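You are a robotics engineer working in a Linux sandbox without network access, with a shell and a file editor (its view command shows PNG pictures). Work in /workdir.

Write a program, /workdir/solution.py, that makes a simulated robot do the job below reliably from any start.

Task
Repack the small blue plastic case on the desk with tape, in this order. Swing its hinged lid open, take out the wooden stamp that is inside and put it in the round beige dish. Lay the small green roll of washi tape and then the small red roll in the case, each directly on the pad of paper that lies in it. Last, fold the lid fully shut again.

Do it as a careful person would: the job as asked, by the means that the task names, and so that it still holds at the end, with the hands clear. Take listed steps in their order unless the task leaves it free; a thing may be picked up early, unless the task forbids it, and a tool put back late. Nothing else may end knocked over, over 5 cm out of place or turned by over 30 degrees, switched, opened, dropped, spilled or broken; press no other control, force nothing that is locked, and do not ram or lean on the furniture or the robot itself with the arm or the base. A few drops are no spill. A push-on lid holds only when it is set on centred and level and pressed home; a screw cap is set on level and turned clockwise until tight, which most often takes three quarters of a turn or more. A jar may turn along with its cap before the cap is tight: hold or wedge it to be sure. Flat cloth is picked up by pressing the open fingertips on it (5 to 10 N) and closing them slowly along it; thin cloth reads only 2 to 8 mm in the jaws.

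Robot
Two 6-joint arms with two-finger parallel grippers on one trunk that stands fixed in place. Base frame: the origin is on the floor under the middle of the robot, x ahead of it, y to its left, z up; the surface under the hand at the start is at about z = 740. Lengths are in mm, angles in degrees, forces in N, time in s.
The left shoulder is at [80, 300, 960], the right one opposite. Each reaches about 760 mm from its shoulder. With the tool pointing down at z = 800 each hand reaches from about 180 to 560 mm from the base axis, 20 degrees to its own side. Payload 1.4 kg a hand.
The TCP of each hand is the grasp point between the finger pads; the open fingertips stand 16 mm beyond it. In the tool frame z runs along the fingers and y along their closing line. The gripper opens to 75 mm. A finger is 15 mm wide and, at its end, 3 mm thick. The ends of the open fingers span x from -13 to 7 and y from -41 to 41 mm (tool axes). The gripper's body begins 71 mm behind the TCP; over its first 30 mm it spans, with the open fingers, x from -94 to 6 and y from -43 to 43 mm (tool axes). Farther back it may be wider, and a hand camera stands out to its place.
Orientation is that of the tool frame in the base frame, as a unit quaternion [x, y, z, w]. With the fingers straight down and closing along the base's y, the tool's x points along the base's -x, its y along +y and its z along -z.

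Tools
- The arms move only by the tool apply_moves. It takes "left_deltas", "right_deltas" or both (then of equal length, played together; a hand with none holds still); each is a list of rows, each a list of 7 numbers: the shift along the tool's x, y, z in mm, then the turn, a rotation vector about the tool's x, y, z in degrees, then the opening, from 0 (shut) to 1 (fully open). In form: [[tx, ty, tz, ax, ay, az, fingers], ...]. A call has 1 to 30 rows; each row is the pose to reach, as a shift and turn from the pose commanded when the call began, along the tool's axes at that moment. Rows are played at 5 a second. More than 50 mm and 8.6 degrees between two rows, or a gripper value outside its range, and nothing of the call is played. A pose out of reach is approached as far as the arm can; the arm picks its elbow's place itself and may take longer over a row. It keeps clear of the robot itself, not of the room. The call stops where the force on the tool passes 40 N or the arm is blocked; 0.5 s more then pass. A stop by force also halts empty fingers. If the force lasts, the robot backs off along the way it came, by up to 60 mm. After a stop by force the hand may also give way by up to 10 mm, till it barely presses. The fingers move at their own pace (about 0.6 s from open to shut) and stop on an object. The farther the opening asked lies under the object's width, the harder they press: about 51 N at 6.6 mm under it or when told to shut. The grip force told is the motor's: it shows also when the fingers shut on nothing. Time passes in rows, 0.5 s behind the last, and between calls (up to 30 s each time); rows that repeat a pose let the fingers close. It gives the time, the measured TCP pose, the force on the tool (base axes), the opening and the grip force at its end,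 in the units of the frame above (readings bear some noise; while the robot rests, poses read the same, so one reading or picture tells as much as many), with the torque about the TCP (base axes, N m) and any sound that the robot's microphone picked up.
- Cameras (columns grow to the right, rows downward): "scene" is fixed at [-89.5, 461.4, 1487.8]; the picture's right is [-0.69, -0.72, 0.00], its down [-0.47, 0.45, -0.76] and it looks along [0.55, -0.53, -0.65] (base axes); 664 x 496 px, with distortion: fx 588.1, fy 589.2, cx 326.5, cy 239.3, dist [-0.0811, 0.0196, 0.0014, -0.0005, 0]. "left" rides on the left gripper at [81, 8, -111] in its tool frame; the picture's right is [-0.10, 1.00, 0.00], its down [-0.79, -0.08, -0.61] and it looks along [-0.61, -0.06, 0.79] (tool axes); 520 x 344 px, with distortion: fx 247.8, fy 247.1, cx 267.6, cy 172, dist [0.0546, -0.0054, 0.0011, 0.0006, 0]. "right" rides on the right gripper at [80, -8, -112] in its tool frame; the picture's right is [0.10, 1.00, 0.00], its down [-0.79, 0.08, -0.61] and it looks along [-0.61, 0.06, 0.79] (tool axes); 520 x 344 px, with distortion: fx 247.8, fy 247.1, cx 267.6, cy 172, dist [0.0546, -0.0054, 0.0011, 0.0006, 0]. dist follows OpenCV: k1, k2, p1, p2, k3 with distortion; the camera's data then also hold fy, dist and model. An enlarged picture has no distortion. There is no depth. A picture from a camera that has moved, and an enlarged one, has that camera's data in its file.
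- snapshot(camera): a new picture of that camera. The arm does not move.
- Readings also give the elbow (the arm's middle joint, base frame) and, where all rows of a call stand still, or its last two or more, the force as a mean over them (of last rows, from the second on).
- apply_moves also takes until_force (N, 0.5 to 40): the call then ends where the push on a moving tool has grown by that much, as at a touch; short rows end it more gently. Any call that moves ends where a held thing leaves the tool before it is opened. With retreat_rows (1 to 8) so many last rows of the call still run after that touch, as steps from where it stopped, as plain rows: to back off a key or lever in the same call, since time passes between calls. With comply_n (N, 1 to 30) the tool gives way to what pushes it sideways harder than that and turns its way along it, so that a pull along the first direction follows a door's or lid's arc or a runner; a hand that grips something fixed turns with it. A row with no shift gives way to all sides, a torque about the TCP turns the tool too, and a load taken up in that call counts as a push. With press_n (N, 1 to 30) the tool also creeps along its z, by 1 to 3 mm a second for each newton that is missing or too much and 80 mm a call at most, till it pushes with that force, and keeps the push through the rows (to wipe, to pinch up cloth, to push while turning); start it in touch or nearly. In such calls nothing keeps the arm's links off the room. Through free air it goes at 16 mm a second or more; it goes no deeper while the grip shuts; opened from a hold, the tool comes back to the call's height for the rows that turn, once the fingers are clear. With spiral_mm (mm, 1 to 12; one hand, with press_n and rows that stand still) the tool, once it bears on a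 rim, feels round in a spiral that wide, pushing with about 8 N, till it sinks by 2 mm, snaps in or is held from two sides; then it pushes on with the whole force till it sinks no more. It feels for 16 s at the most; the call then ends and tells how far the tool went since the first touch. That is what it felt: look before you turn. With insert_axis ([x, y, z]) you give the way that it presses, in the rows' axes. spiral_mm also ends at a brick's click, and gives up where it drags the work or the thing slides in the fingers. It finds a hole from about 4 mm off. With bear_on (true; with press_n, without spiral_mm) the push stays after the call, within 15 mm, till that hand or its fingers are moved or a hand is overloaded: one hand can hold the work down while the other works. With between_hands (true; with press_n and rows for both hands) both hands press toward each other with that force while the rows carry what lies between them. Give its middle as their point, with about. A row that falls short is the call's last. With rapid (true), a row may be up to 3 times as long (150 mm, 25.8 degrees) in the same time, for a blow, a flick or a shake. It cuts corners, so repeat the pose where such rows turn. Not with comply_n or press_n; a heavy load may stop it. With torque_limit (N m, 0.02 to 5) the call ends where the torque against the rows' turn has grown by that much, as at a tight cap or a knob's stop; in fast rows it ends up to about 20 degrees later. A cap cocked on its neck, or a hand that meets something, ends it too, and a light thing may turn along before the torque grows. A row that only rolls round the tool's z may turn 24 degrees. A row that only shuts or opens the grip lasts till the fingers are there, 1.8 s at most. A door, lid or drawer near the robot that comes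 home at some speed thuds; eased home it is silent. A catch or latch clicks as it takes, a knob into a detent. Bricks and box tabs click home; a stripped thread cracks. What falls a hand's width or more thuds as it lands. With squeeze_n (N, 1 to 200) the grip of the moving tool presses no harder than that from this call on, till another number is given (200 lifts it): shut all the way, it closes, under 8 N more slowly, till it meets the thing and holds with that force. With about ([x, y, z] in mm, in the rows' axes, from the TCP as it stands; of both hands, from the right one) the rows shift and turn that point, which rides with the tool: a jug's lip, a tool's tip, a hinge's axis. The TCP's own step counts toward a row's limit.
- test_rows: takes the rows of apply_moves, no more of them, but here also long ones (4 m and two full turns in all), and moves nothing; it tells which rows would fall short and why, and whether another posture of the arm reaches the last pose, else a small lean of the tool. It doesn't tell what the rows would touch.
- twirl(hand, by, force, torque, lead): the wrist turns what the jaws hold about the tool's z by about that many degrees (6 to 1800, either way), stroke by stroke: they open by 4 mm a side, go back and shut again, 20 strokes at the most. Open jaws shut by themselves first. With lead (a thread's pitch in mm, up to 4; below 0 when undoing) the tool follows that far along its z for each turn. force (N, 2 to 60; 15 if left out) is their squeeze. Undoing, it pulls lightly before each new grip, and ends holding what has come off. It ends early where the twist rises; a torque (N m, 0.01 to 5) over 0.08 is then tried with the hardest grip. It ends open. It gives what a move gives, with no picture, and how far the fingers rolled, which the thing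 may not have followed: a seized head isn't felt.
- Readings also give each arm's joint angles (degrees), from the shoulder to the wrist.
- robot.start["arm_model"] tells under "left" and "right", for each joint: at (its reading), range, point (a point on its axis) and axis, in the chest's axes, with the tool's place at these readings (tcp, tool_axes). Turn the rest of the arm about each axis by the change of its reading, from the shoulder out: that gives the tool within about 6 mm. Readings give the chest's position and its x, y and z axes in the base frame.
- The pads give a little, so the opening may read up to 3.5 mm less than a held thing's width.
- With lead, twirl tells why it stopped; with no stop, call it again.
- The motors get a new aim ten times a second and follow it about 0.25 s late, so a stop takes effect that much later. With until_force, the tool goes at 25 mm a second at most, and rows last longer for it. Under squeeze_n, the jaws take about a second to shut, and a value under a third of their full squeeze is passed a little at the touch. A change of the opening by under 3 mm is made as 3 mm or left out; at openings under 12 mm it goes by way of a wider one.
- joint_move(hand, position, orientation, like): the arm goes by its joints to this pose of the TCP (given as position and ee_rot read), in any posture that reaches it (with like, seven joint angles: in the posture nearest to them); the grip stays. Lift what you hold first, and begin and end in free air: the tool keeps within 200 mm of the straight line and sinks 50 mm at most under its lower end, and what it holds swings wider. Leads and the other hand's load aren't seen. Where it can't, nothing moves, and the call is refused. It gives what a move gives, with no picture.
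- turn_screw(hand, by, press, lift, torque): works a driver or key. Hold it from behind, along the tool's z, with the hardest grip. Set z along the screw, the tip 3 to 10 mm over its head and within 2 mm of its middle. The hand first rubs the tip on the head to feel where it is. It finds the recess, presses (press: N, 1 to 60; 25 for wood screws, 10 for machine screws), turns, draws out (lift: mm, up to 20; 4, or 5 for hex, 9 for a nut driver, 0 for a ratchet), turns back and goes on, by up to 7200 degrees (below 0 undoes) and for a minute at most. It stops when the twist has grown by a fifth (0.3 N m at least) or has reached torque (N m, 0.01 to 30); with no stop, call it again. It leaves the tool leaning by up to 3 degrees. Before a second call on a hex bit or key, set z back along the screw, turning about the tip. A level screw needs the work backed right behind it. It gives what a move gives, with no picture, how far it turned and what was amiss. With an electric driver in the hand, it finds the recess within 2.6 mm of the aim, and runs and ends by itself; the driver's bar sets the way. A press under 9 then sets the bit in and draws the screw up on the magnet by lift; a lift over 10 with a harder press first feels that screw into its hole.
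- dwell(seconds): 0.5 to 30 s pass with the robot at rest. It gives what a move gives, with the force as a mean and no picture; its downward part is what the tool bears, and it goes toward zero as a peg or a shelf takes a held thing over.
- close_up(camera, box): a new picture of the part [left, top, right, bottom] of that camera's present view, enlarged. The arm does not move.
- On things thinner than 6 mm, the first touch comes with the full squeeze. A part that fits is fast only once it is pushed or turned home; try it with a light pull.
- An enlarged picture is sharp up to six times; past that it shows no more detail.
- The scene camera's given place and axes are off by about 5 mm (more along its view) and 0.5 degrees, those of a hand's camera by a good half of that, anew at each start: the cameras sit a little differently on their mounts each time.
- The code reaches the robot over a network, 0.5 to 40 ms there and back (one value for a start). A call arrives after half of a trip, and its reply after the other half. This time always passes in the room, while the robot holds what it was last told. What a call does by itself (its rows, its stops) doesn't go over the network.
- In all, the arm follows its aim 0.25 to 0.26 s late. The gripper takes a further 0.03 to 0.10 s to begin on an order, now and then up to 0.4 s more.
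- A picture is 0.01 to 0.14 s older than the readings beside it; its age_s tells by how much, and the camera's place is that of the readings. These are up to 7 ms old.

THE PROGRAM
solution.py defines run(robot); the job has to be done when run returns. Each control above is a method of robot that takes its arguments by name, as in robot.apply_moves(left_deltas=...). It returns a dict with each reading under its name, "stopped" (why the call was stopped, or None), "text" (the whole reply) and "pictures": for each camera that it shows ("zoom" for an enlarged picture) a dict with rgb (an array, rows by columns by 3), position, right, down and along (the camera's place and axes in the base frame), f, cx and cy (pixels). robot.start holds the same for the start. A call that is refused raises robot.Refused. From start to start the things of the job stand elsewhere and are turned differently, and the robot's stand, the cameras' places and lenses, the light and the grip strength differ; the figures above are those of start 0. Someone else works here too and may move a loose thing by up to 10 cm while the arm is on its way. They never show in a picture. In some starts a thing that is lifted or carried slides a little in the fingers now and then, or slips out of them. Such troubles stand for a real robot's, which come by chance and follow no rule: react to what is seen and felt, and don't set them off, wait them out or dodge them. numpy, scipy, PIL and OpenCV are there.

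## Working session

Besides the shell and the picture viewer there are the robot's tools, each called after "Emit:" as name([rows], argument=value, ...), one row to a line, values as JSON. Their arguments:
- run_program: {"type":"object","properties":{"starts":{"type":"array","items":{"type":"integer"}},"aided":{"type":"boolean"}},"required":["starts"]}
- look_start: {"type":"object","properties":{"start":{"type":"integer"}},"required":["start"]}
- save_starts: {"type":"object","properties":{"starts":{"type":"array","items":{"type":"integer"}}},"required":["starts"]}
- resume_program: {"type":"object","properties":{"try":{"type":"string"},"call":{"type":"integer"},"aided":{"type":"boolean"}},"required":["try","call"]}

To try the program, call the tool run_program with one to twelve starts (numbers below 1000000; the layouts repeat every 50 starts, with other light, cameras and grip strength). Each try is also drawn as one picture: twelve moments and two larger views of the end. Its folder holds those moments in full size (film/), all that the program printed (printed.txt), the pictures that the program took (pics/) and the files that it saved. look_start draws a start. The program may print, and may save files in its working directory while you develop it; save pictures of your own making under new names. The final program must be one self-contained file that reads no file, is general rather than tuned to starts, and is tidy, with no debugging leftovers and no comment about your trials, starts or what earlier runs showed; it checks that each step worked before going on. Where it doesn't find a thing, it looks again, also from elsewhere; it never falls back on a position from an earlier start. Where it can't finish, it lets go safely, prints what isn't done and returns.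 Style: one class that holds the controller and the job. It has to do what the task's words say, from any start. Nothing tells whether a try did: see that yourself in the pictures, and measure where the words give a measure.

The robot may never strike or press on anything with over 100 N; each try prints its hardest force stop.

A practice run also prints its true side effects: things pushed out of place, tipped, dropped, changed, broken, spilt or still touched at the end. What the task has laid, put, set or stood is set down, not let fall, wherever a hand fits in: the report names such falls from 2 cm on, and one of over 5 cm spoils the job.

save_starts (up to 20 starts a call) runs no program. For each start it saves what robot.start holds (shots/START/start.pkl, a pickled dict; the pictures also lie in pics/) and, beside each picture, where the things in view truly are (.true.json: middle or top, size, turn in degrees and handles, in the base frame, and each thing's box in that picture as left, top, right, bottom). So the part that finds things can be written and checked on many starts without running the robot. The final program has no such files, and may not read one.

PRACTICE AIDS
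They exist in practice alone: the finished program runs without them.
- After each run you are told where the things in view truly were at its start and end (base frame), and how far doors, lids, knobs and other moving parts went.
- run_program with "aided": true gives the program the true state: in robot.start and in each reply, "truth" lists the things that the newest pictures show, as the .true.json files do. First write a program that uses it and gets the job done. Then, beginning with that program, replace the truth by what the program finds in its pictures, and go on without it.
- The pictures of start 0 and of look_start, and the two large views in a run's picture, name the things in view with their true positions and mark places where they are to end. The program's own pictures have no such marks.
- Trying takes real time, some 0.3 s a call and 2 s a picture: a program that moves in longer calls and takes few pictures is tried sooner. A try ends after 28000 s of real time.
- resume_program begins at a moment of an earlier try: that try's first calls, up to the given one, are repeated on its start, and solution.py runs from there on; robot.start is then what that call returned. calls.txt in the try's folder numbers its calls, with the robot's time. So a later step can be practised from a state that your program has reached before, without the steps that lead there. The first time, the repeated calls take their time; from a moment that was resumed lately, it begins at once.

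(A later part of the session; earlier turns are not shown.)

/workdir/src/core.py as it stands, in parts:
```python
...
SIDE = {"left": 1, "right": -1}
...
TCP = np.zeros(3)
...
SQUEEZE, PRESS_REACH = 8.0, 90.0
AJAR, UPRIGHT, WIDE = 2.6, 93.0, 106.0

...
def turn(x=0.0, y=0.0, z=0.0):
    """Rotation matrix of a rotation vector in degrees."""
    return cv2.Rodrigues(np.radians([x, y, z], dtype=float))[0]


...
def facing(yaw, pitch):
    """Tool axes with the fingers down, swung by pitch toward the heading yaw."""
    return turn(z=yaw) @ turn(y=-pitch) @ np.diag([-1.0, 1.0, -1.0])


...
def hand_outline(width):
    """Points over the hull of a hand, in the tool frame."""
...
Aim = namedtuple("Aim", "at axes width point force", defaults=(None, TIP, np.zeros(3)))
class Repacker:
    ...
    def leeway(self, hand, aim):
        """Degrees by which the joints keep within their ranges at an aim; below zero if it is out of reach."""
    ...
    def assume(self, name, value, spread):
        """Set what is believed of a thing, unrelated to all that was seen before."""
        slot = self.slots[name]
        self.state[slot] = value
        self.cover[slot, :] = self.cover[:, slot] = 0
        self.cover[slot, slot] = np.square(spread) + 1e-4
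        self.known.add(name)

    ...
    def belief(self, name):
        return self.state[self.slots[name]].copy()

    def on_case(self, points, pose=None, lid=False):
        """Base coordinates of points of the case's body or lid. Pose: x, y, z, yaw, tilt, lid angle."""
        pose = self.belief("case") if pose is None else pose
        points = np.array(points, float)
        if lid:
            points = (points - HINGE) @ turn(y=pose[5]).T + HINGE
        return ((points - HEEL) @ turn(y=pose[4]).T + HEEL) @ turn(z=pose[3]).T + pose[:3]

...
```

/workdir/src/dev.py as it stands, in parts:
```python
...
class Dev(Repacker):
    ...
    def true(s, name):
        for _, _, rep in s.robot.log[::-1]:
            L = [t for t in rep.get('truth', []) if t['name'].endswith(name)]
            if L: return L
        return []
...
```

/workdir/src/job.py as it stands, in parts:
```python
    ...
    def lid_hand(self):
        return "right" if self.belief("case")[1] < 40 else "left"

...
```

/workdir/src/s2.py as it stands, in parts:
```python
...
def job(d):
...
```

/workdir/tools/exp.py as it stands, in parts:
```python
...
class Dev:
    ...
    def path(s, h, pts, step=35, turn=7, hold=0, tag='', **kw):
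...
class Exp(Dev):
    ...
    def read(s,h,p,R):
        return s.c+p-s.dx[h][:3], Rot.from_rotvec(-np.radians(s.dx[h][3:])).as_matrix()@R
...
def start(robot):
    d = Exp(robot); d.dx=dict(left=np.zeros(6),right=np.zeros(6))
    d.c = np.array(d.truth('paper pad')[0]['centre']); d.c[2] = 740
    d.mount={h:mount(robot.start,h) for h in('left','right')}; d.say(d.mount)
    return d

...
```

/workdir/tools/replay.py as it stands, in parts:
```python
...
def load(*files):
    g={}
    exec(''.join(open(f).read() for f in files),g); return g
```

```bash
cd /workdir; cat src/job.py; cat src/dev.py
```

```text
    # -------------------------------------------------------------- the room

    def room(self, aim):
        """How far a hand at this aim keeps from the case, the robot's stand and the clutter round the work."""
        points = (hand_outline(aim.width) - aim.point) @ aim.axes.T + aim.at
        case = self.belief("case")
        body = (points - case[:3]) @ turn(z=case[3])
        lid = (body - HINGE) @ turn(y=case[5]) + HINGE
        work = points - self.anchor[:3]

        def gap(spots, low, high):
            beyond = np.maximum(np.subtract(low, spots), spots - high)
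            return (np.linalg.norm(np.maximum(beyond, 0), axis=1) + np.minimum(beyond.max(1), 0)).min()
        gaps = [gap(lid, (-78, -80, 56), (70, 80, 60)), DEPTH - work[:, 0].max(), points[:, 0].min() - STAND,
                work[:, 1].min() + BREADTH]
        for axis, half in ((0, 70), (1, 80)):
            for sign in (1, -1):
                low, high = np.array([-70.0, -80, 0]), np.array([70.0, 80, 56])
                low[axis], high[axis] = sign * (half - 1) - 1, sign * (half - 1) + 1
                gaps.append(gap(body, low, high))
        return min(gaps)

    def approach(self, hand, spot, pitch, width, headings):
        """The aim at a spot, among these headings, that is in easy reach and leaves most room."""
        shoulder = self.chest[0] + self.chest[1] @ self.robot.start["arm_model"][hand]["point"][0]
        natural = np.degrees(np.arctan2(*(spot - shoulder)[1::-1]))

        def worth(heading):
            aim = Aim(spot, facing(heading, pitch), width, TCP)
            return min(self.room(aim), 22) + 2 * min(self.leeway(hand, aim), 8) - 0.03 * abs(heading - natural)
        aim = Aim(spot, facing(max(headings, key=worth), pitch), width, TCP)
        if self.room(aim) < 0 or self.leeway(hand, aim) < 1:
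            raise RuntimeError("there is no room to reach in")
        return aim

    def park(self, hand):
        at = self.on_case([-70, 265 * SIDE[hand], 170], self.anchor)
        self.go(**{hand: Aim(np.maximum(at, [360, -999, 0]), facing(0, 12), 75)})

    # -------------------------------------------------------------- the case

    @staticmethod
    def clamp(*stages):
        """Paths on which the inner pads of both hands' lower fingers act as one wide gripper.

        A stage: the middle between the pads, heading, pitch, gap to the case, squeeze and lift (N a hand).
        """
        paths = {hand: [] for hand in HANDS}
        for middle, yaw, pitch, gap, squeeze, lift in stages:
            for hand, side in SIDE.items():
                spin = turn(z=yaw)
                axes = spin @ turn(y=-pitch) @ turn(x=-45 * side) @ facing(0, 5)
                paths[hand].append(Aim(middle + spin @ [0, side * (80 + gap), 0], axes, 75,
                                       np.array([0, 37.5 * side, 16]), spin @ [0, -side * squeeze, lift]))
        return paths

    def measure_case(self):
        """Look at the case with both hands from where they are, and with every camera if neither sees it."""
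        seen = [self.see(hand, "case") for hand in HANDS]
        if not any(seen) and not self.spy("case"):
            raise RuntimeError("the case is not to be seen")
        return all(seen)

    def take_case(self, grip):
        """Bring both hands beside the case, measure it and clamp it at this point of its own frame."""
        for _ in range(4):
            middle, yaw = self.on_case(grip), self.belief("case")[3]
            above = turn(z=yaw) @ [0, 0, 20] if self.belief("case")[4] > 45 else turn(z=yaw) @ [-30, 0, 55]
            self.go(**self.clamp((middle + above, yaw, 0, 45, 0, 0)), rest=2)
            if self.measure_case() and np.linalg.norm(self.on_case(grip) - middle) < 20:
                break
        middle, yaw = self.on_case(grip), self.belief("case")[3]
        self.go(**self.clamp((middle + [0, 0, 15], yaw, 0, 14, 0, 0), (middle, yaw, 0, 9, 0, 0)), step=15)
        self.settle(*HANDS, within=2.5)
        self.go(**self.clamp((middle, yaw, 0, 0, 0, 0)), step=4, rest=0)
        self.go(**self.clamp((middle, yaw, 0, 0, SQUEEZE, 0)), step=10)
        return middle, yaw

    def leave_case(self, middle, yaw, away):
        for _ in range(3):
            if self.move(**self.clamp((middle + [0, 0, 3], yaw, 0, 0, 0, 0), (middle + [0, 0, 12], yaw, 0, 15, 0, 0),
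                                      (middle + away, yaw, 0, 45, 0, 0)), step=12, rest=2):
                break

    def stand_case(self):
        """Stand the case on its back, where a press from above holds it against the pull on the catch."""
        middle, yaw = self.take_case([-44, 0, 24])
        if self.home is None:
            self.home = self.belief("case")
        spot = np.array([max(self.anchor[0] - 70, 350), middle[1], DESK + 115])
        lifted = [(middle + turn(z=yaw) @ way, yaw, 0, 0, SQUEEZE, 0.7) for way in ([-6, 0, 46], [-16, 0, 81])]
        if self.move(**self.clamp(*lifted, (spot + [-15, 0, 20], 0, 0, 0, SQUEEZE, 1.3)), step=8):
            self.move(**self.clamp((spot + [-15, 0, 3], 0, 0, 0, SQUEEZE, 0), (spot, 0, 0, 0, SQUEEZE, -1)), step=5)
        self.leave_case(spot, 0, [0, 0, 20])
        self.adopt("case", [spot[0] - 94, spot[1], DESK, 0, 90, 0])
        self.measure_case()

    def pry(self, foot, push):
        """Press one fingertip on the standing case's top and spread the other against the lid's tab."""
        hand = self.lid_hand()
        side, width = SIDE[hand], 47 - foot
        self.park(HANDS[hand == "left"])

        def aim(height, spread=0, force=(0, 0, 0), place=foot):
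            spin = turn(z=self.belief("case")[3])
            axes = spin @ turn(y=-np.degrees(3.6 / (width + 3))) @ facing(-90 * side, 0)
            return Aim(self.on_case([-70 - height, 0, place]), axes, width + spread,
                       np.array([0, -side * ((width + spread) / 2 + 3), 16]), spin @ force)
        beside = Aim(self.on_case([-125, 110 * side, 30]), facing(-90 * side, 30))
        self.go(**{hand: [beside, aim(45, 40, place=5)]}, rest=2)
        self.see(hand, "case")
        self.go(**{hand: aim(16)}, step=15, rest=2)
        self.see(hand, "case")
        self.go(**{hand: aim(11)}, step=15)
        self.settle(hand, within=1.3)
        self.go(**{hand: aim(0)}, step=4, rest=0)
        jacobian = self.chain(hand, self.joints[hand])[2][:3]
        give = 1000 * jacobian @ (jacobian / STIFFNESS).T
        force = np.array([push, 0, -min(33, PRESS_REACH / np.linalg.norm(give @ [push / 25, 0, -1]))])
        if self.move(**{hand: [aim(0, 0, force * [0, 0, 0.5]), aim(0, 0, force)]}, step=12, rest=2):
            for spread in (3, 6, 9, 12):
                if not self.move(**{hand: aim(0, spread, force)}):
                    break
        spread = self.width[hand] - width
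        self.move(**{hand: [aim(0, spread), aim(15, spread), aim(45, 40, place=5)]}, step=15, rest=2)
        self.doubt("case", [3, 3, 0, 2])
        self.see(hand, "case")
        self.gauge_lid(hand)
        self.go(**{hand: beside._replace(at=self.on_case([-125, 140 * side, 30]))})

    def lay_case(self):
        """Carry the standing case back, land its rear edge on a shallow slope and lower it about that edge."""
        middle, yaw = self.take_case([-44, 0, 36])
        bench = self.home.copy()
        bench[0] = min(bench[0] - 5, max(bench[0] - 30, 480))
        stages = [(middle + [0, 0, 20], yaw, 0, 0, SQUEEZE, 1.3)]
        for x, z, pitch, lift in ((28, 130, 18, 1.3), (-5, 116, 10, 1.2), (-41, 98, 5, 1), (-41, 65, 0, 0.8),
                                  (-41, 38, 0, 0)):
            stages.append((self.on_case([x, 0, z], bench), bench[3], pitch, 0, SQUEEZE, lift))
        self.move(**self.clamp(*stages), step=8)
        self.leave_case(stages[-1][0], bench[3], turn(z=bench[3]) @ [-30, 0, 45])
        self.adopt("case", [*bench[:4], 0, self.belief("case")[5]])
        self.measure_case()

    def release_catch(self):
        pries = iter(((29, 2), (22, 4), (22, 5.5), (26, 5), (20, 6)))
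        for _ in range(12):
            standing, ajar = self.belief("case")[4:] > (45, AJAR / 2)
            if standing and not ajar:
                effort = next(pries, None)
                if effort is None:
                    break
                self.pry(*effort)
            elif standing:
                self.lay_case()
            elif ajar:
                return
            else:
                self.stand_case()
        raise RuntimeError("the lid's catch does not let go")

    # --------------------------------------------------------------- the lid

    def lid_hand(self):
        return "right" if self.belief("case")[1] < 40 else "left"

    def cage(self, hand, angle, width=30):
        """The aim with the lid's tab loosely between the open jaws."""
        pose = np.r_[self.belief("case")[:5], angle]
        slope = np.interp(angle, (20, 75, 110), (48, 55, 72))
        axes = turn(z=pose[3]) @ turn(y=slope - 90) @ facing(-90 * SIDE[hand], 5)
        return Aim(self.on_case([-76, 0, 57.5], pose, True), axes, width, TCP)

    def swing(self, hand, start, end):
        angles = np.linspace(start, end, int(abs(end - start) / 8) + 2)[1:]
        self.go(**{hand: [self.cage(hand, angle) for angle in angles]}, step=11)

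    def lookout(self, hand):
        """Look down into the case from in front of its raised lid."""
        side, yaw = SIDE[hand], self.belief("case")[3]
        self.go(**{hand: Aim(self.on_case([-55, 25 * side, 135]), facing(yaw - 25 * side, 14), 75)}, rest=2)

    def raise_lid(self):
        hand = self.lid_hand()
        self.park(HANDS[hand == "left"])
        axes, lower = self.cage(hand, 0).axes, np.array([0, -25 * SIDE[hand], 16])
        self.go(**{hand: [Aim(self.on_case([-100, 40 * SIDE[hand], 115]), axes, 60),
                          Aim(self.on_case([-84, 0, 68]), axes, 60)]}, rest=2)
        self.see(hand, "case")
        axes = self.cage(hand, 0).axes
        self.go(**{hand: Aim(self.on_case([-83, 0, 43]), axes, 50, lower)}, step=15)
        self.settle(hand, within=2.5)
        self.go(**{hand: [Aim(self.on_case([-70, 0, height]), axes, 50, lower) for height in (43, 70)]}, step=4, rest=0)
        self.go(**{hand: self.cage(hand, 22)}, step=8, rest=0)
        self.swing(hand, 22, WIDE)
        self.swing(hand, WIDE, UPRIGHT - 3)
        wide = self.cage(hand, UPRIGHT - 1, 56)
        self.go(**{hand: [wide, wide._replace(at=wide.at - 45 * wide.axes[:, 2])]}, step=8)
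        self.go(**{hand: Aim(self.on_case([-30, 15 * SIDE[hand], 225]), facing(-40 * SIDE[hand], 20), 75)})
        self.adopt("case", [*self.belief("case")[:5], UPRIGHT])
        self.lookout(hand)
        self.see(hand, "case")
        self.park(hand)

    def lower_lid(self):
        hand = self.lid_hand()
        self.lookout(hand)
        self.doubt("case", [2, 2, 0, 1, 0, 3])
        self.see(hand, "case")
        angle = self.belief("case")[5]
        wide = self.cage(hand, angle, 56)
        self.go(**{hand: [Aim(self.on_case([-30, 15 * SIDE[hand], 225]), facing(-40 * SIDE[hand], 20), 56),
                          wide._replace(at=wide.at - 45 * wide.axes[:, 2])]})
        self.go(**{hand: wide}, step=8)
        self.go(**{hand: self.cage(hand, angle)})
        self.swing(hand, angle, 14)
        low = self.cage(hand, 6, 38)
        self.go(**{hand: [low, low._replace(at=low.at - 35 * low.axes[:, 2])]}, step=6)
        self.adopt("case", [*self.belief("case")[:5], AJAR])

    def press_lid(self):
        hand = self.lid_hand()
        side = SIDE[hand]

        def aim(height, force=0.0):
            return Aim(self.on_case([-56, 0, height]), facing(self.belief("case")[3] - 25 * side, 10), 20,
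                       force=np.array([0, 0, -force]))
        self.go(**{hand: aim(95)}, rest=2)
        self.see(hand, "case")
        self.go(**{hand: aim(62)}, step=6, rest=0)
        for force in (6, 11, 16, 21, 25):
            if not self.move(**{hand: aim(60, force)}, step=12, rest=2) or "click" in self.now["text"]:
                break
        self.move(**{hand: [aim(62), aim(90)]}, step=15)
        self.go(**{hand: Aim(self.on_case([-70, 105 * side, 100]), self.clamp((0, 0, 0, 0, 0, 0))[hand][0].axes, 75)}, rest=2)
        self.see(hand, "case")
        self.gauge_lid(hand)
        self.park(hand)

    # ------------------------------------------------------ stamp and rolls

    def grasp(self, hand, name):
        """The aim at which the open jaws stand round a thing."""
        pose = self.belief(name)
        if name == "stamp":
            yaw = (pose[3] + 90) % 180 - 90
            spot = pose[:3] + turn(z=yaw) @ [-9, 0, 21]
            return self.approach(hand, spot, 42, 56, [yaw])
        return self.approach(hand, pose[:3] + [0, 0, 17], 38, 70, np.arange(-30, 91, 10) * -SIDE[hand])

    @staticmethod
    def above(aim, back, up):
        return aim._replace(at=aim.at - back * aim.axes[:, 2] + [0, 0, up])

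    def travel(self, hand, aim, width=None):
        """Go to an aim at a safe height, by way of the lane in front of the raised lid."""
        at, axes = self.where(hand, TCP)
        level, lane = max(DESK + 100, aim.at[2]), self.belief("case")[0] - 10
        path = [Aim([*at[:2], max(at[2], level)], axes, width, TCP)]
        if abs(at[1] - aim.at[1]) > 60:
            path += [Aim([min(at[0], lane), at[1], level], axes, width, TCP),
                     Aim([min(aim.at[0], lane), aim.at[1], level], aim.axes, width, TCP)]
        return self.move(**{hand: path + [aim._replace(at=[*aim.at[:2], level], width=width), aim._replace(width=width)]},
                         step=25, rest=2)

    def pick(self, hand, name):
        for _ in range(4):
            aim = self.grasp(hand, name)
            self.travel(hand, self.above(aim, 35, 45 if name == "stamp" else 25), 75)
            if not self.see(hand, name):
                raise RuntimeError(f"the {name} is not where it was")
            if np.linalg.norm(self.grasp(hand, name).at - aim.at) < 20:
                break
        aim = self.grasp(hand, name)
        self.go(**{hand: self.above(aim, 12, 18)}, step=15, rest=2)
        self.see(hand, name)
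        aim = self.grasp(hand, name)
        self.go(**{hand: self.above(aim, 0, 12)}, step=10)
        self.settle(hand, within=2.5)
        self.go(**{hand: aim}, step=5)
        self.grip(hand, 0, 3, squeeze_n=15)
        return aim

    def put(self, hand, aim):
        self.go(**{hand: self.above(aim, 0, 14)._replace(width=None)}, step=12)
        self.settle(hand, within=2.5)
        self.go(**{hand: aim._replace(width=None, force=np.array([0, 0, -1.0]))}, step=4, rest=2)
        self.grip(hand, aim.width, 3)
        self.go(**{hand: self.above(aim, 8, 25)}, step=8, rest=0)
        self.go(**{hand: self.above(aim, 30, 65)}, step=20, rest=2)

    def stow_stamp(self):
        hand = "left"
        self.spy("dish")
        self.lookout(hand)
        self.see(hand, "case")
        self.see(hand, "stamp")
        held = self.pick(hand, "stamp")
        hold = held.axes.T @ (self.belief("stamp")[:3] - held.at)

        def target():
            aim = self.approach(hand, self.belief("dish")[:3] + [0, 0, 25], 42, 52, np.arange(-60, 61, 10))
            return aim._replace(at=self.belief("dish")[:3] + [0, 0, 4] - aim.axes @ hold)
        self.travel(hand, self.above(target(), 30, 55))
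        self.see(hand, "dish")
        self.go(**{hand: self.above(target(), 0, 45)._replace(width=None)}, step=15)
        self.see(hand, "dish")
        self.put(hand, target())
        self.see(hand, "dish")
        self.park(hand)

    def stow_roll(self, name, place):
        hand = "right"
        self.spy(name)
        self.pick(hand, name)

        def target():
            return self.approach(hand, self.on_case([2, place, PAD + 17]), 38, 60, self.belief("case")[3] + np.array([70, 80, 90]))
        self.travel(hand, self.above(target(), 30, 60))
        self.see(hand, "case")
        self.go(**{hand: self.above(target(), 0, 45)._replace(width=None)}, step=15)
        self.put(hand, target())
        self.adopt(name, [*self.on_case([2, place, PAD]), 0])
        self.lookout(hand)
        self.see(hand, "case")
        self.see(hand, name)
        self.park(hand)

    # --------------------------------------------------------------- the job

    def survey(self):
        self.spy("case")
        self.anchor, self.home = self.belief("case"), None
        for hand, side in SIDE.items():
            yaw = self.belief("case")[3]
            self.go(**{hand: Aim(self.on_case([-105, 55 * side, 120]), facing(yaw - 15 * side, 25), 75)}, rest=2)
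            self.see(hand, "case")
            self.go(**{hand: Aim(self.on_case([-70, 125 * side, 110]), self.clamp((0, yaw, 0, 0, 0, 0))[hand][0].axes, 75)}, rest=2)
            self.see(hand, "case")
        self.anchor = self.belief("case")

    def run(self):
        self.survey()
        self.release_catch()
        self.raise_lid()
        self.stow_stamp()
        self.stow_roll("green", 29)
        self.stow_roll("red", -29)
        self.lower_lid()
        self.press_lid()

import pickle as _pk, os as _os, traceback as _tb
np.set_printoptions(precision=1, suppress=True, linewidth=220)
class Spy:
    def __init__(s, robot): s.r = robot; s.start = robot.start; s.Refused = getattr(robot, 'Refused', Exception); s.log = [('start', {}, robot.start)]; s.n = 0; s.truth = robot.start.get('truth', [])
    def __getattr__(s, name):
        f = getattr(s.r, name)
        def g(**kw):
            s.n += 1; rep = f(**kw); s.log.append((name, kw, rep))
            return rep
        return g
def say(*a): print(*a, file=open('out.txt', 'a'))
TRUE = dict(case='project case', dish='sorting dish', green='washi tape', red='washi tape', stamp='rubber stamp')
class Dev(Repacker):
    def __init__(s, robot): s.pairs = []; super().__init__(Spy(robot))
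    def true(s, name):
        for _, _, rep in s.robot.log[::-1]:
            L = [t for t in rep.get('truth', []) if t['name'].endswith(name)]
            if L: return L
        return []
    def truth(s, name):
        b = s.belief(name)
        if name == 'case':
            t = s.true('case lid')
            if not t: return ''
            t = t[0]; return f"dpiv {s.on_case(HINGE) - t['pivot']} dtab {s.on_case([-76, 0, 58], lid=True) - t['handles'][0]} lid {t['now']}"
        T = sorted(s.true(TRUE[name]), key=lambda t: np.linalg.norm(b[:2] - t['centre'][:2]))
        return f"d {b[:3] - [*T[0]['centre'][:2], T[0]['foot_top_z'][0]]} yaw {T[0]['yaw']} tilt {T[0]['tilt']}" if T else ''
    def play(s, rows, **o):
        ok = super().play(rows, **o); r = s.now
        extra = [l for l in r['text'].split('\n') if not l.split(':')[0].startswith(('left', 'right', 'chest', 't')) or l.startswith('the ')]
        for h in rows[0]:
            g = '' if s.goal[h] is None else s.where(h, np.zeros(3))[0] - s.chain(h, s.goal[h])[0]
            defl = np.linalg.norm(s.chain(h, s.sent[h])[0] - s.chain(h, s.joints[h])[0])
            say(f"  #{s.robot.n} {r['t']} {h[0]} tcp", s.where(h, TCP)[0], 'err', g, f'defl {defl:.0f} F', r[h + '_force'], 'w', r[h + '_width'], r[h + '_grip_force'], *([] if ok else ['STOP']), *['!!' + e for e in extra])
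        return ok
    def snap(s, name): s.picture = super().snap(name); return s.picture
    def match(s, *a): s.pairs = super().match(*a); return s.pairs
    def track(s, *a): s.count = super().track(*a); return s.count
    def search(s, *a): s.found = super().search(*a); return s.found
    def see(s, cam, name):
        s.pairs = []; s.count = -1; ok = super().see(cam, name); p = s.picture; sc = 1.5
        im = cv2.resize(p['rgb'][:, :, ::-1], None, fx=sc, fy=sc, interpolation=cv2.INTER_CUBIC); c = s.camera(cam, p, s.state)
        for so in s.solids(name, s.state):
            for a in s.silhouette(c, so, [])[1]: cv2.circle(im, tuple(((a + .5) * sc).astype(int)), 1, (255, 0, 255), -1)
        for q in s.pairs:
            for a in q[2]: cv2.circle(im, tuple(((a + .5) * sc).astype(int)), 1, (0, 255, 255), -1)
        cv2.imwrite(f'v{s.robot.n:03d}_{cam}_{name}.jpg', im)
        say(f'#{s.robot.n} see {cam[0]} {name}', 'ok' if ok else 'FAIL', f'{s.found[1]:.2f}>{s.agreement(name, s.view(cam, p), s.state):.2f} n{s.count}', s.belief(name), s.truth(name))
        return ok
    def spy(s, name):
        ok = super().spy(name); say(f'#{s.robot.n} spy {name}', 'ok' if ok else 'FAIL', f'{s.found[1]:.2f}', s.belief(name), s.truth(name)); return ok
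    def save(s): _pk.dump(s.robot.log, open('log.pkl', 'wb'))
    if not hasattr(Repacker, 'gauge_lid'):
        def gauge_lid(s, hand): s.state[s.slots['case'][5]] = s.true('case lid')[0]['now']
def _traced(name):
    def f(s, *a, **k):
        say('==', name, *[x for x in a if isinstance(x, (str, int, float))]); return getattr(Repacker, name)(s, *a, **k)
    return f
for _n in 'stand_case pry lay_case raise_lid lower_lid press_lid pick put stow_stamp stow_roll let_go hunt'.split():
    if hasattr(Repacker, _n): setattr(Dev, _n, _traced(_n))
def run(robot):
    d = Dev(robot)
    try: d.run()
    except Exception: say(_tb.format_exc()[-700:])
    finally: d.save()
```

```bash
cd /workdir; sed -n 312,362p src/core.py; cat /tmp/e.py; ls tools runs | head -60; cat tools/replay.py
```

```text
            rim[:, 1] = side * (rim[:, 1] + self.now[hand + "_width"] / 2)
            for i, count in enumerate((8, 2, 5, 10)):
                for part in np.linspace(0.15, 0.85, count) if count > 2 else (0.35, 0.65):
                    points.append(rim[i] + (rim[i + 1] - rim[i]) * part)
                    along.append(rim[i + 1] - rim[i])
                    sense.append(-side)
        points, along, shift = np.array(points), np.array(along), np.zeros(3)
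        for reach in (16, 12, 8, 4, 2):
            def shown(offset, spots=points):
                return self.project((picture, origin + offset, axes), spots)
            tangent = shown(shift, points + 0.01 * along) - shown(shift)
            normals = tangent[:, ::-1] * [1, -1] * (np.array(sense) / np.linalg.norm(tangent, axis=1))[:, None]
            found, good = self.find_edges(dark, shown(shift), normals, reach, 0.08)
            shift, _ = self.regress(lambda s: ((shown(s) - found) * normals).sum(1)[good], shift, np.zeros(3),
                                    np.eye(3) * (reach / 16) ** 2, reach / 4, 1.0, 6)
        self.mount[hand] = origin + shift, axes
        self.rough_mount[hand] = origin

    @staticmethod
    def regress(residual, value, prior, information, scale, sigma, rounds):
        """Robust Gauss-Newton fit against a Gaussian prior; also gives the information gained."""
        miss = residual(value)
        slopes = np.array([(residual(value + 0.01 * unit) - miss) / 0.01 for unit in np.eye(len(value))]).T
        begin = value
        for _ in range(rounds):
            weights = 1 / (1 + ((miss + slopes @ (value - begin)) / scale) ** 2) / sigma ** 2
            gained = slopes.T @ (slopes * weights[:, None])
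            pull = information @ (prior - begin) - slopes.T @ (weights * miss)
            value = begin + np.linalg.solve(information + gained, pull)
        return value, gained

    def assume(self, name, value, spread):
        """Set what is believed of a thing, unrelated to all that was seen before."""
        slot = self.slots[name]
        self.state[slot] = value
        self.cover[slot, :] = self.cover[:, slot] = 0
        self.cover[slot, slot] = np.square(spread) + 1e-4
        self.known.add(name)

    def doubt(self, name, spread):
        slot = self.slots[name][:len(spread)]
        self.cover[slot, slot] += np.square(spread)

    def belief(self, name):
        return self.state[self.slots[name]].copy()

    def on_case(self, points, pose=None, lid=False):
        """Base coordinates of points of the case's body or lid. Pose: x, y, z, yaw, tilt, lid angle."""
        pose = self.belief("case") if pose is None else pose
        points = np.array(points, float)
        if lid:
import sys,pickle; sys.path.insert(0,'/workdir/tools')
from replay import load
import numpy as np
g=load('/workdir/src/core.py','/workdir/src/job.py'); globals().update(g)
L=pickle.load(open('/workdir/tools/layouts.pkl','rb'))
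class R: pass
r=R(); r.start=pickle.load(open('/workdir/shots/0/start.pkl','rb')); d=Repacker(r)
def hd(a): return np.degrees(np.arctan2(a.axes[1,2],a.axes[0,2]))
def t(h,f):
    try: a=f(); return f'{hd(a):.0f}/{d.room(a):.0f}/{d.leeway(h,a):.0f}'
    except RuntimeError: return 'NONE'
seen=set()
for i,c,dish,rolls in L:
    d.anchor=np.array([*c,740,0,0,0.]); x=min(c[0]-5,max(c[0]-30,480))+3; d.assume('case',[x,c[1],740,0,0,93],[1]*6); o=[]
    o.append('dish '+t('left',lambda:d.approach('left',np.array([*(np.array(c)+dish[0]),765.])-[9,0,0],42,52,np.arange(-60,61,10))))
    for p in rolls:
        d.assume('red',[*(np.array(c)+p),740,0],[1]*4); o.append(f'{p} '+t('right',lambda:d.grasp('right','red')))
    if tuple(c) not in seen:
        seen.add(tuple(c)); d.assume('stamp',[x+41,c[1],756,0],[1]*4); o.append('stamp '+t('left',lambda:d.grasp('left','stamp')))
        for y in(29,-29): o.append('put '+t('right',lambda:d.approach('right',d.on_case([2,y,33]),38,60,[70,80,90])))
        h=d.lid_hand(); o.append('cage '+' '.join(f'{d.leeway(h,d.cage(h,a)):.0f}' for a in(0,93,106)))
    print(i,c,' '.join(o))
runs:
003_start9
004_start9
005_start9
006_start0
006_start21
006_start4
007_start0
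008_start3
009_start3
010_start3
011_start3
012_start19
013_start19
014_start3
015_start3
016_start3
017_start7
018_start7
019_start19
019_start3
020_start1
020_start10
020_start12
020_start20
020_start5
020_start53
020_start69
020_start7
021_start5
022_start19
022_start5
023_start7
024_start7
025_start0
026_start0
027_start1
028_start1
029_start1
030_start1
031_start1
032_start1
033_start1
034_start1

tools:
base.py
bundle1.py
cfg.py
exp.py
exp2.py
fing.py
fingfit.py
fit1.py
geo.py
kin.py
lag.py
layouts.pkl
mont.py
plan.py
import pickle,sys,os
class Replay:
    class Refused(Exception): pass
    def __init__(s,run):
        s.log=pickle.load(open(f'/workdir/runs/{run}/log.pkl','rb')); s.start=s.log[0][2]; s.i=0
    def __getattr__(s,name):
        def f(**kw):
            s.i+=1
            if s.i>=len(s.log): raise StopIteration
            assert s.log[s.i][0]==name,(s.i,name,s.log[s.i][0])
            return s.log[s.i][2]
        return f
def load(*files):
    g={}
    exec(''.join(open(f).read() for f in files),g); return g
```

View /workdir/start0/pics/000_scene.png

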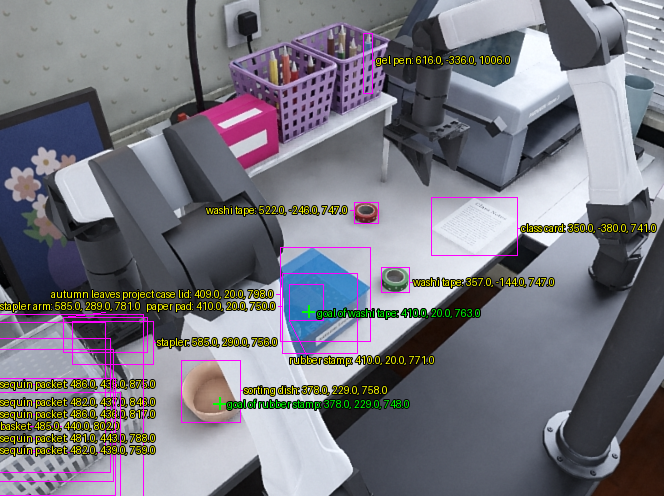

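```bash
cd /workdir; cat > /tmp/f.py <<'E'
import sys,pickle; sys.path.insert(0,'/workdir/tools')
from replay import load
import numpy as np
g=load('/workdir/src/core.py','/workdir/src/job.py'); globals().update(g)
class R: pass
r=R(); r.start=pickle.load(open('/workdir/shots/0/start.pkl','rb')); d=Repacker(r)
print(r.start['arm_model']['right']['range'], r.start['arm_model']['right']['at'])
def cage(h,angle,slope,q):
    pose = np.r_[d.belief("case")[:5], angle]
    axes = turn(z=pose[3]) @ turn(y=slope - 90) @ facing(-90 * SIDE[h], q)
    return Aim(d.on_case([-76, 0, 57.5], pose, True), axes, 30, TCP)
for c in [(410,20),(460,20),(460,-30),(460,70),(483,-30),(483,20),(483,70)]:
    d.anchor=np.array([*c,740,0,0,0.]); d.assume('case',[c[0],c[1],740,0,0,93],[1]*6)
    for h in (['left','right'] if c[1]==20 else [d.lid_hand()]):
      for q in (5,20):
        o=[]
        for ang in (90,97,106):
            o.append(f'{ang}: '+' '.join(f'{d.leeway(h,cage(h,ang,s,q)):3.0f}' for s in (45,50,55,60,65,72)))
        print(c,h[0],q,' | '.join(o))
E
python /tmp/f.py; grep -n "lid" runs/034_start1/out.txt | cut -c1-170 | tail -12; sed -n 1,93p src/s2.py | grep -n -A32 "def swing\|def open"
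```

```text
[[-148.0, 173.0], [-88.0, 118.0], [0.0, 0.0], [2.0, 175.0], [-88.0, 88.0], [2.0, 178.0], [-118.0, 118.0]] [-0.26, 26.73, 0.0, 93.35, 59.71, 90.29, -0.31]
(410, 20) l 5 90:  62  58  50  42  34  21 | 97:  61  57  49  40  31  17 | 106:  59  54  47  38  26  -7
(410, 20) l 20 90:  56  58  59  57  49  38 | 97:  55  57  58  56  48  36 | 106:  54  55  57  54  46  33
(410, 20) r 5 90:  59  52  44  35  26  -3 | 97:  55  48  40  30  16 -99 | 106:  49  42  32  20 -99 -99
(410, 20) r 20 90:  59  61  62  54  46  34 | 97:  58  60  58  51  43  29 | 106:  57  58  53  45  35  17
(460, 20) l 5 90:  58  51  42  32  19 -99 | 97:  53  45  36  24   2 -99 | 106:  46  37  26   8 -99 -99
(460, 20) l 20 90:  53  55  56  51  42  26 | 97:  52  54  53  44  34  14 | 106:  51  53  46  36  23 -99
(460, 20) r 5 90:  46  37  27  11 -99 -99 | 97:  40  30  17 -99 -99 -99 | 106:  32  20 -99 -99 -99 -99
(460, 20) r 20 90:  56  56  49  40  30   5 | 97:  55  51  43  33  19 -99 | 106:  52  44  34  22  -8 -99
(460, -30) r 5 90:  58  53  45  36  24 -99 | 97:  55  48  39  28  11 -99 | 106:  49  40  30  15 -99 -99
(460, -30) r 20 90:  53  54  55  53  44  29 | 97:  52  53  54  47  37  18 | 106:  51  52  48  39  27 -99
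(460, 70) l 5 90:  55  56  52  43  34  19 | 97:  53  55  50  41  30   3 | 106:  52  51  43  32  17 -99
(460, 70) l 20 90:  50  51  52  53  47  34 | 97:  49  50  51  52  44  31 | 106:  48  49  50  48  38  18
(483, -30) r 5 90:  54  46  37  25   5 -99 | 97:  48  39  29  13 -99 -99 | 106:  41  30  16 -99 -99 -99
(483, -30) r 20 90:  52  53  53  45  35  14 | 97:  51  52  47  37  25 -99 | 106:  50  48  39  27   8 -99
(483, 20) l 5 90:  51  43  33  20 -99 -99 | 97:  45  36  24   4 -99 -99 | 106:  37  26   9 -99 -99 -99
(483, 20) l 20 90:  52  54  51  42  32   8 | 97:  51  53  45  35  22 -99 | 106:  50  46  36  24  -1 -99
(483, 20) r 5 90:  38  28  13 -99 -99 -99 | 97:  31  18 -99 -99 -99 -99 | 106:  20 -99 -99 -99 -99 -99
(483, 20) r 20 90:  55  49  40  30  15 -99 | 97:  51  43  33  20 -99 -99 | 106:  43  34  22  -8 -99 -99
(483, 70) l 5 90:  53  54  48  39  27 -99 | 97:  52  51  42  31  15 -99 | 106:  51  43  33  18 -99 -99
(483, 70) l 20 90:  49  50  51  52  43  28 | 97:  48  49  50  46  36  16 | 106:  47  48  48  38  25 -99
130:wide lid 135.6 piv [512.0, 19.0, 797.0] ax [0.0, 1.0, 0.0] tab [619.0, 19.0, 900.0] [('projec', [440.0, 19.0, 768.0], 0, -90.0), ('rubber', [481.0, 19.0, 771.0], 0, -
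133:at lid 135.6 piv [512.0, 19.0, 797.0] ax [0.0, 1.0, 0.0] tab [619.0, 19.0, 900.0] [('projec', [440.0, 19.0, 768.0], 0, -90.0), ('rubber', [481.0, 19.0, 771.0], 0, -18
135:wide lid 135.6 piv [512.0, 19.0, 797.0] ax [0.0, 1.0, 0.0] tab [619.0, 19.0, 900.0] [('projec', [440.0, 19.0, 768.0], 0, -90.0), ('rubber', [481.0, 19.0, 771.0], 0, -
138:low lid 135.6 piv [512.0, 19.0, 797.0] ax [0.0, 1.0, 0.0] tab [619.0, 19.0, 900.0] [('projec', [440.0, 19.0, 768.0], 0, -90.0), ('rubber', [481.0, 19.0, 771.0], 0, -1
140:free lid 135.6 piv [512.0, 19.0, 797.0] ax [0.0, 1.0, 0.0] tab [619.0, 19.0, 900.0] [('projec', [440.0, 19.0, 768.0], 0, -90.0), ('rubber', [481.0, 19.0, 771.0], 0, -
148:press 4 lid 135.6 piv [512.0, 19.0, 797.0] ax [0.0, 1.0, 0.0] tab [619.0, 19.0, 900.0] [('projec', [440.0, 19.0, 768.0], 0, -90.0), ('rubber', [481.0, 19.0, 771.0], 0
151:press 8 lid 135.7 piv [512.0, 19.0, 797.0] ax [0.0, 1.0, 0.0] tab [619.0, 19.0, 900.0] [('projec', [440.0, 19.0, 768.0], 0, -90.0), ('rubber', [481.0, 19.0, 771.0], 0
154:press 12 lid 135.7 piv [512.0, 19.0, 797.0] ax [0.0, 1.0, 0.0] tab [619.0, 19.0, 900.0] [('projec', [440.0, 19.0, 768.0], 0, -90.0), ('rubber', [481.0, 19.0, 771.0], 
157:press 16 lid 135.7 piv [512.0, 19.0, 797.0] ax [0.0, 1.0, 0.0] tab [619.0, 19.0, 900.0] [('projec', [440.0, 19.0, 768.0], 0, -90.0), ('rubber', [481.0, 19.0, 771.0], 
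160:press 20 lid 135.7 piv [512.0, 19.0, 797.0] ax [0.0, 1.0, 0.0] tab [619.0, 19.0, 900.0] [('projec', [440.0, 19.0, 768.0], 0, -90.0), ('rubber', [481.0, 19.0, 771.0], 
163:press 24 lid 135.7 piv [512.0, 19.0, 797.0] ax [0.0, 1.0, 0.0] tab [619.0, 19.0, 900.0] [('projec', [440.0, 19.0, 768.0], 0, -90.0), ('rubber', [481.0, 19.0, 771.0], 
165:end lid 135.6 piv [512.0, 19.0, 797.0] ax [0.0, 1.0, 0.0] tab [619.0, 19.0, 900.0] [('projec', [440.0, 19.0, 768.0], 0, -90.0), ('rubber', [481.0, 19.0, 771.0], 0, -1
```

```bash
cd /workdir; python - <<'E'
import json
d=json.load(open('shots/1/pics/000_scene.true.json'))
L=d if isinstance(d,list) else d.get('things',d)
for t in L:
    if any(k in t['name'] for k in ('case','pad','stamp','dish','washi')): print(t)
E
sed -n 1,93p src/s2.py | cut -c1-220 | sed -n 50,93p
```

```text
{'name': 'autumn leaves project case lid', 'centre': [459.0, 20.0, 798.0], 'handles': [[384.0, 20.0, 798.0]], 'moves': 'turns', 'axis': [0.0, 1.0, 0.0], 'pivot': [532.0, 20.0, 797.0], 'now': -0.0, 'shut_open': [0.0, 170.0], 'box': [250, 237, 326, 292]}
{'name': 'rubber stamp', 'centre': [460.0, 20.0, 771.0], 'size': [50.0, 36.0, 30.0], 'yaw': -180.0, 'tilt': 0, 'foot_top_z': [756.0, 786.0], 'box': [275, 267, 302, 287]}
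{'name': 'sorting dish', 'centre': [430.0, 244.0, 758.0], 'size': [96.0, 94.0, 36.0], 'yaw': -64.0, 'tilt': 0, 'foot_top_z': [740.0, 776.0], 'box': [264, 367, 313, 401]}
{'name': 'washi tape', 'centre': [390.0, -263.0, 747.0], 'size': [48.0, 48.0, 15.0], 'yaw': -9.0, 'tilt': 0, 'foot_top_z': [740.0, 755.0], 'box': [325, 175, 344, 195]}
{'name': 'paper pad', 'centre': [460.0, 20.0, 750.0], 'size': [130.0, 110.0, 12.0], 'yaw': -90.0, 'tilt': 0, 'foot_top_z': [744.0, 756.0], 'box': [261, 254, 318, 292]}
{'name': 'washi tape', 'centre': [535.0, -223.0, 747.0], 'size': [48.0, 48.0, 15.0], 'yaw': 105.0, 'tilt': 0, 'foot_top_z': [740.0, 755.0], 'box': [261, 183, 282, 202]}
    if d.true('case lid')[0]['now'] < 2: return
    d.doubt('case', [3, 3, 0, 2, 1, 2]); d.look(h, 'case')
    d.move(**{h: Aim(C([-125, 130 * s, 30]), facing(-90 * s, 30))})
    yaw = d.belief('case')[3]
    d.move(**clamp((C([-60, 0, 38]), yaw, 0, 45, 0, 0)), rest=2)
    for g in HANDS: d.look(g, 'case')
    yaw = d.belief('case')[3]; mid = C([-44, 0, 36])
    d.move(**clamp((mid, yaw, 0, 10, 0, 0)), step=15); d.settle(*HANDS, within=2)
    d.move(**clamp((mid, yaw, 0, 0, 0, 0)), step=4); d.move(**clamp((mid, yaw, 0, 0, 8, 0)), step=10); rep(d, tag='clamped')
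    yaw = home[3]
    for a in [(mid + [0, 0, 20], yaw, 0, 0, 8, 1.3), (H(10, 130), yaw, 15, 0, 8, 1.3), (H(-25, 116), yaw, 10, 0, 8, 1.2), (H(-62, 98), yaw, 5, 0, 8, 1), (H(-62, 65), yaw, 0, 0, 8, .8), (H(-62, 36), yaw, 0, 0, 8, 0)]:
        d.move(**clamp(a), step=8); rep(d, tag='down')
    if d.true('project case')[0]['tilt'] > 10: return
    for _ in range(2):
        if d.move(**clamp((H(-62, 38), yaw, 0, 0, 0, 0), (H(-62, 50), yaw, 0, 15, 0, 0), (H(-80, 100), yaw, 0, 30, 0, 0)), step=10): break
    home[0] -= 20
    d.assume('case', [*home[:5], 2.6], [8, 6, .3, 3, 0, 1])
    for g in HANDS: d.look(g, 'case')
    rep(d, tag='flat')
    d.move(**{o: Aim(C([-90, -250 * s, 150]), facing(0, 10), 75)})
    yaw = d.belief('case')[3]
    def cage(phi, q=10): return turn(z=yaw) @ turn(y=phi - 90) @ facing(-90 * s, q)
    low = [0, -s * 15, 16]
    d.move(**{h: [Aim(C([-100, 40 * s, 110]), cage(55), 60), Aim(C([-88, 0, 62]), cage(45), 60)]}, rest=2); d.look(h, 'case')
    d.move(**{h: Aim(C([-82, 0, 44]), cage(45), 50, [0, -s * 25, 16])}, step=15); d.settle(h)
    d.move(**{h: [Aim(C([-69, 0, 44]), cage(45), 50, [0, -s * 25, 16]), Aim(C([-69, 0, 64]), cage(45), 50, [0, -s * 25, 16])]}, step=4); rep(d, h, 'under')
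    def arc(th, w=30):
        p = d.belief('case'); p[5] = th
        return Aim(d.on_case([-76, 0, 57.5], p, True), cage(np.interp(th, [20, 100], [45, 55])), w, [0, 0, 0])
    for ths in ((20, 30, 40), (50, 60, 70), (80, 90, 95, 100)):
        d.move(**{h: [arc(t) for t in ths]}, step=12); rep(d, h, 'swing')
    for th in (104, 110, 116):
        d.move(**{h: arc(th)}, step=6); rep(d, h, 'at'); d.move(**{h: arc(th, 56)}, rest=6); rep(d, h, 'wide'); d.move(**{h: arc(th)}, rest=2)
    for th in (90, 75, 65, 55, 45):
        d.move(**{h: arc(th)}, step=10); rep(d, h, 'at'); d.move(**{h: arc(th, 56)}, rest=6); rep(d, h, 'wide'); d.move(**{h: arc(th)}, rest=2)
    d.move(**{h: [arc(30), arc(15), arc(10)]}, step=10); rep(d, h, 'low')
    d.move(**{h: [Aim(C([-95, 0, 75]), cage(45), 40, [0, 0, 0]), Aim(C([-95, 0, 120]), cage(45), 40, [0, 0, 0])]}, step=8); rep(d, h, 'free')
    Rc = facing(-25 * s, 20)
    d.move(**{h: Aim(C([-58, 0, 85]), Rc, 0, CORNER)}); d.settle(h)
    d.move(**{h: Aim(C([-58, 0, 64]), Rc, 0, CORNER)}, step=5)
    for f in (4, 8, 12, 16, 20, 24):
        d.move(**{h: Aim(C([-58, 0, 62]), Rc, 0, CORNER, [0, 0, -f])}, step=10, rest=2); say(d.now['text'].split('chest axes')[1][60:]); rep(d, h, f'press {f}')
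        if d.true('case lid')[0]['now'] < .5: break
    d.move(**{h: [Aim(C([-58, 0, 62]), Rc, 0, CORNER), Aim(C([-70, 0, 120]), Rc, 0, CORNER)]}, step=15); rep(d, h, 'end')
```

```bash
cd /workdir; cat > /tmp/f.py <<'E'
import sys,pickle; sys.path.insert(0,'/workdir/tools')
from replay import load
import numpy as np
g=load('/workdir/src/core.py','/workdir/src/job.py'); globals().update(g)
class R: pass
r=R(); r.start=pickle.load(open('/workdir/shots/0/start.pkl','rb')); d=Repacker(r)
def cage(h,angle,slope,q):
    pose = np.r_[d.belief("case")[:5], angle]
    axes = turn(z=pose[3]) @ turn(y=slope - 90) @ facing(-90 * SIDE[h], q)
    return Aim(d.on_case([-76, 0, 57.5], pose, True), axes, 30, TCP)
for c in [(410,20),(460,20),(485,-30),(485,20),(485,0),(485,70),(500,20),(500,0)]:
    d.anchor=np.array([*c,740,0,0,0.]); d.assume('case',[c[0],c[1],740,0,0,93],[1]*6)
    for h in (['left','right'] if abs(c[1])<=20 else [d.lid_hand()]):
        o=[]
        for q in (20,30,40):
            o.append(f'q{q}: '+' '.join(f'{d.leeway(h,cage(h,105,s,q)):3.0f}' for s in (60,65,70,75,80)))
        a=cage(h,105,72,30); P=(hand_outline(30))@a.axes.T+a.at
        print(c,h[0],' | '.join(o), 'xmax',(P[:,0].max()-c[0]).round(), 'low', ' '.join(f'{d.leeway(h,cage(h,0,48,q)):3.0f}' for q in (5,20,30)))
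E
python /tmp/f.py
```

```text
(410, 20) l q20:  54  46  37  26   8 | q30:  56  55  47  38  28 | q40:  54  56  56  48  39 xmax 140.0 low  51  37  29
(410, 20) r q20:  45  36  25   5 -99 | q30:  56  48  39  29  14 | q40:  58  57  50  42  32 xmax 140.0 low  53  46  38
(460, 20) l q20:  37  25   3 -99 -99 | q30:  47  37  25   4 -99 | q40:  52  46  36  24   4 xmax 140.0 low  57  44  37
(460, 20) r q20:  23   0 -99 -99 -99 | q30:  37  26   7 -99 -99 | q40:  47  38  27  11 -99 xmax 140.0 low  56  52  45
(485, -30) r q20:  27   9 -99 -99 -99 | q30:  38  26   6 -99 -99 | q40:  45  36  23   0 -99 xmax 140.0 low  58  46  39
(485, 20) l q20:  24  -0 -99 -99 -99 | q30:  36  23  -3 -99 -99 | q40:  44  34  21 -99 -99 xmax 140.0 low  59  48  41
(485, 20) r q20:  -6 -99 -99 -99 -99 | q30:  24   3 -99 -99 -99 | q40:  35  24   4 -99 -99 xmax 140.0 low  58  56  49
(485, 0) l q20:  15 -99 -99 -99 -99 | q30:  30  16 -99 -99 -99 | q40:  40  29  15 -99 -99 xmax 140.0 low  59  52  45
(485, 0) r q20:  15 -99 -99 -99 -99 | q30:  30  15 -99 -99 -99 | q40:  40  29  15 -99 -99 xmax 140.0 low  59  52  45
(485, 70) l q20:  38  25   2 -99 -99 | q30:  45  35  21 -99 -99 | q40:  47  42  31  15 -99 xmax 140.0 low  49  38  33
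(500, 20) l q20:  12 -99 -99 -99 -99 | q30:  28  10 -99 -99 -99 | q40:  37  25   5 -99 -99 xmax 140.0 low  60  50  44
(500, 20) r q20: -99 -99 -99 -99 -99 | q30:  12 -99 -99 -99 -99 | q40:  27  11 -99 -99 -99 xmax 140.0 low  59  59  52
(500, 0) l q20: -99 -99 -99 -99 -99 | q30:  21 -99 -99 -99 -99 | q40:  32  19 -99 -99 -99 xmax 140.0 low  59  54  48
(500, 0) r q20: -99 -99 -99 -99 -99 | q30:  21 -99 -99 -99 -99 | q40:  32  19 -99 -99 -99 xmax 140.0 low  59  54  48
```

```bash
cd /workdir; python - <<'E'
s=open('src/job.py').read()
s=s.replace('''return "right" if self.belief("case")[1] < 40 else "left"''','''return "right" if self.belief("case")[1] < 0 else "left"''')
s=s.replace('''        slope = np.interp(angle, (20, 75, 110), (48, 55, 72))
        axes = turn(z=pose[3]) @ turn(y=slope - 90) @ facing(-90 * SIDE[hand], 5)
        return Aim(self.on_case([-76, 0, 57.5], pose, True), axes, width, TCP)''','''        slope, lean, depth = (np.interp(angle, (20, 75, WIDE), values)
                              for values in ((48, 55, 67), (5, 35, 40), (-76, -72, -69)))
        axes = turn(z=pose[3]) @ turn(y=slope - 90) @ facing(-90 * SIDE[hand], lean)
        return Aim(self.on_case([depth, 0, 57.5], pose, True), axes, width, TCP)''')
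open('src/job.py','w').write(s)
s=open('src/core.py').read()
s=s.replace("2.6, 93.0, 106.0","2.6, 92.0, 104.0")
open('src/core.py','w').write(s)
E
cat > tools/mk.sh <<'E'
#!/bin/bash
cd /workdir; cat src/core.py src/job.py src/dev.py > solution.py; python -c "import solution"
E
chmod +x tools/mk.sh; tools/mk.sh
```

```text
(no output)
```

Emit:
run_program(starts=[1], aided=true)

```text
start 1: the program ran to its end; ended at 117 s after 75 calls; force stops 0; side effects: none; picture: runs/035_start1/film.png
truly, at the start (base frame, mm): autumn leaves project case lid middle [459.0, 20.0, 798.0], turned to -0.0 degrees (shut 0.0, open 170.0); rubber stamp middle [460.0, 20.0, 771.0], turned -180.0 degrees; sorting dish middle [430.0, 244.0, 758.0], turned -64.0 degrees; washi tape middle [390.0, -263.0, 747.0], turned -9.0 degrees; paper pad middle [460.0, 20.0, 750.0], turned -90.0 degrees; washi tape middle [535.0, -223.0, 747.0], turned 105.0 degrees; class card middle [400.0, -380.0, 741.0], turned -180.0 degrees; sequin packet middle [536.0, 435.0, 875.0], turned 179.0 degrees; sequin packet middle [532.0, 437.0, 846.0], turned 180.0 degrees; sequin packet middle [536.0, 436.0, 817.0], turned 178.0 degrees; basket middle [535.0, 440.0, 802.0], turned -90.0 degrees; sequin packet middle [531.0, 443.0, 788.0], turned -179.0 degrees; sequin packet middle [532.0, 439.0, 759.0], turned -178.0 degrees; stapler arm middle [635.0, 289.0, 781.0], turned to -0.0 degrees (shut 0.0, open 9.0); stapler middle [635.0, 290.0, 756.0], turned -100.0 degrees; coloured pencil middle [648.0, 164.0, 910.0], turned -176.0 degrees
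truly, at the end (base frame, mm): autumn leaves project case lid middle [537.0, 14.0, 870.0], turned to 89.6 degrees (shut 0.0, open 170.0); rubber stamp middle [505.0, 15.0, 771.0], turned 178.0 degrees; sorting dish middle [430.0, 244.0, 758.0], turned -64.0 degrees; washi tape middle [390.0, -263.0, 747.0], turned -9.0 degrees; paper pad middle [475.0, 19.0, 750.0], turned -92.0 degrees; washi tape middle [535.0, -223.0, 747.0], turned 105.0 degrees; project case middle [464.0, 17.0, 768.0], turned -92.0 degrees; class card middle [400.0, -380.0, 741.0], turned -180.0 degrees; coloured pencil middle [646.0, 148.0, 910.0], turned -117.0 degrees; coloured pencil middle [658.0, 140.0, 910.0], turned -56.0 degrees; coloured pencil middle [648.0, 164.0, 910.0], turned -176.0 degrees; pen cup middle [660.0, 155.0, 890.0], turned 180.0 degrees; gem box middle [665.0, -15.0, 982.0], turned -90.0 degrees; coloured pencil middle [672.0, 146.0, 910.0], turned 4.0 degrees; coloured pencil middle [662.0, 170.0, 910.0], turned 124.0 degrees; coloured pencil middle [674.0, 162.0, 910.0], turned 63.0 degrees
truly, parts that move: autumn leaves project case lid turns from 0 (shut) to 170 (open) degrees: -0 at the start, -0 to 103.5 on the way, 89.6 at the end; stapler arm turns from 0 (shut) to 9 (open) degrees: -0 at the start, -0 to -0 on the way, -0 at the end
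```

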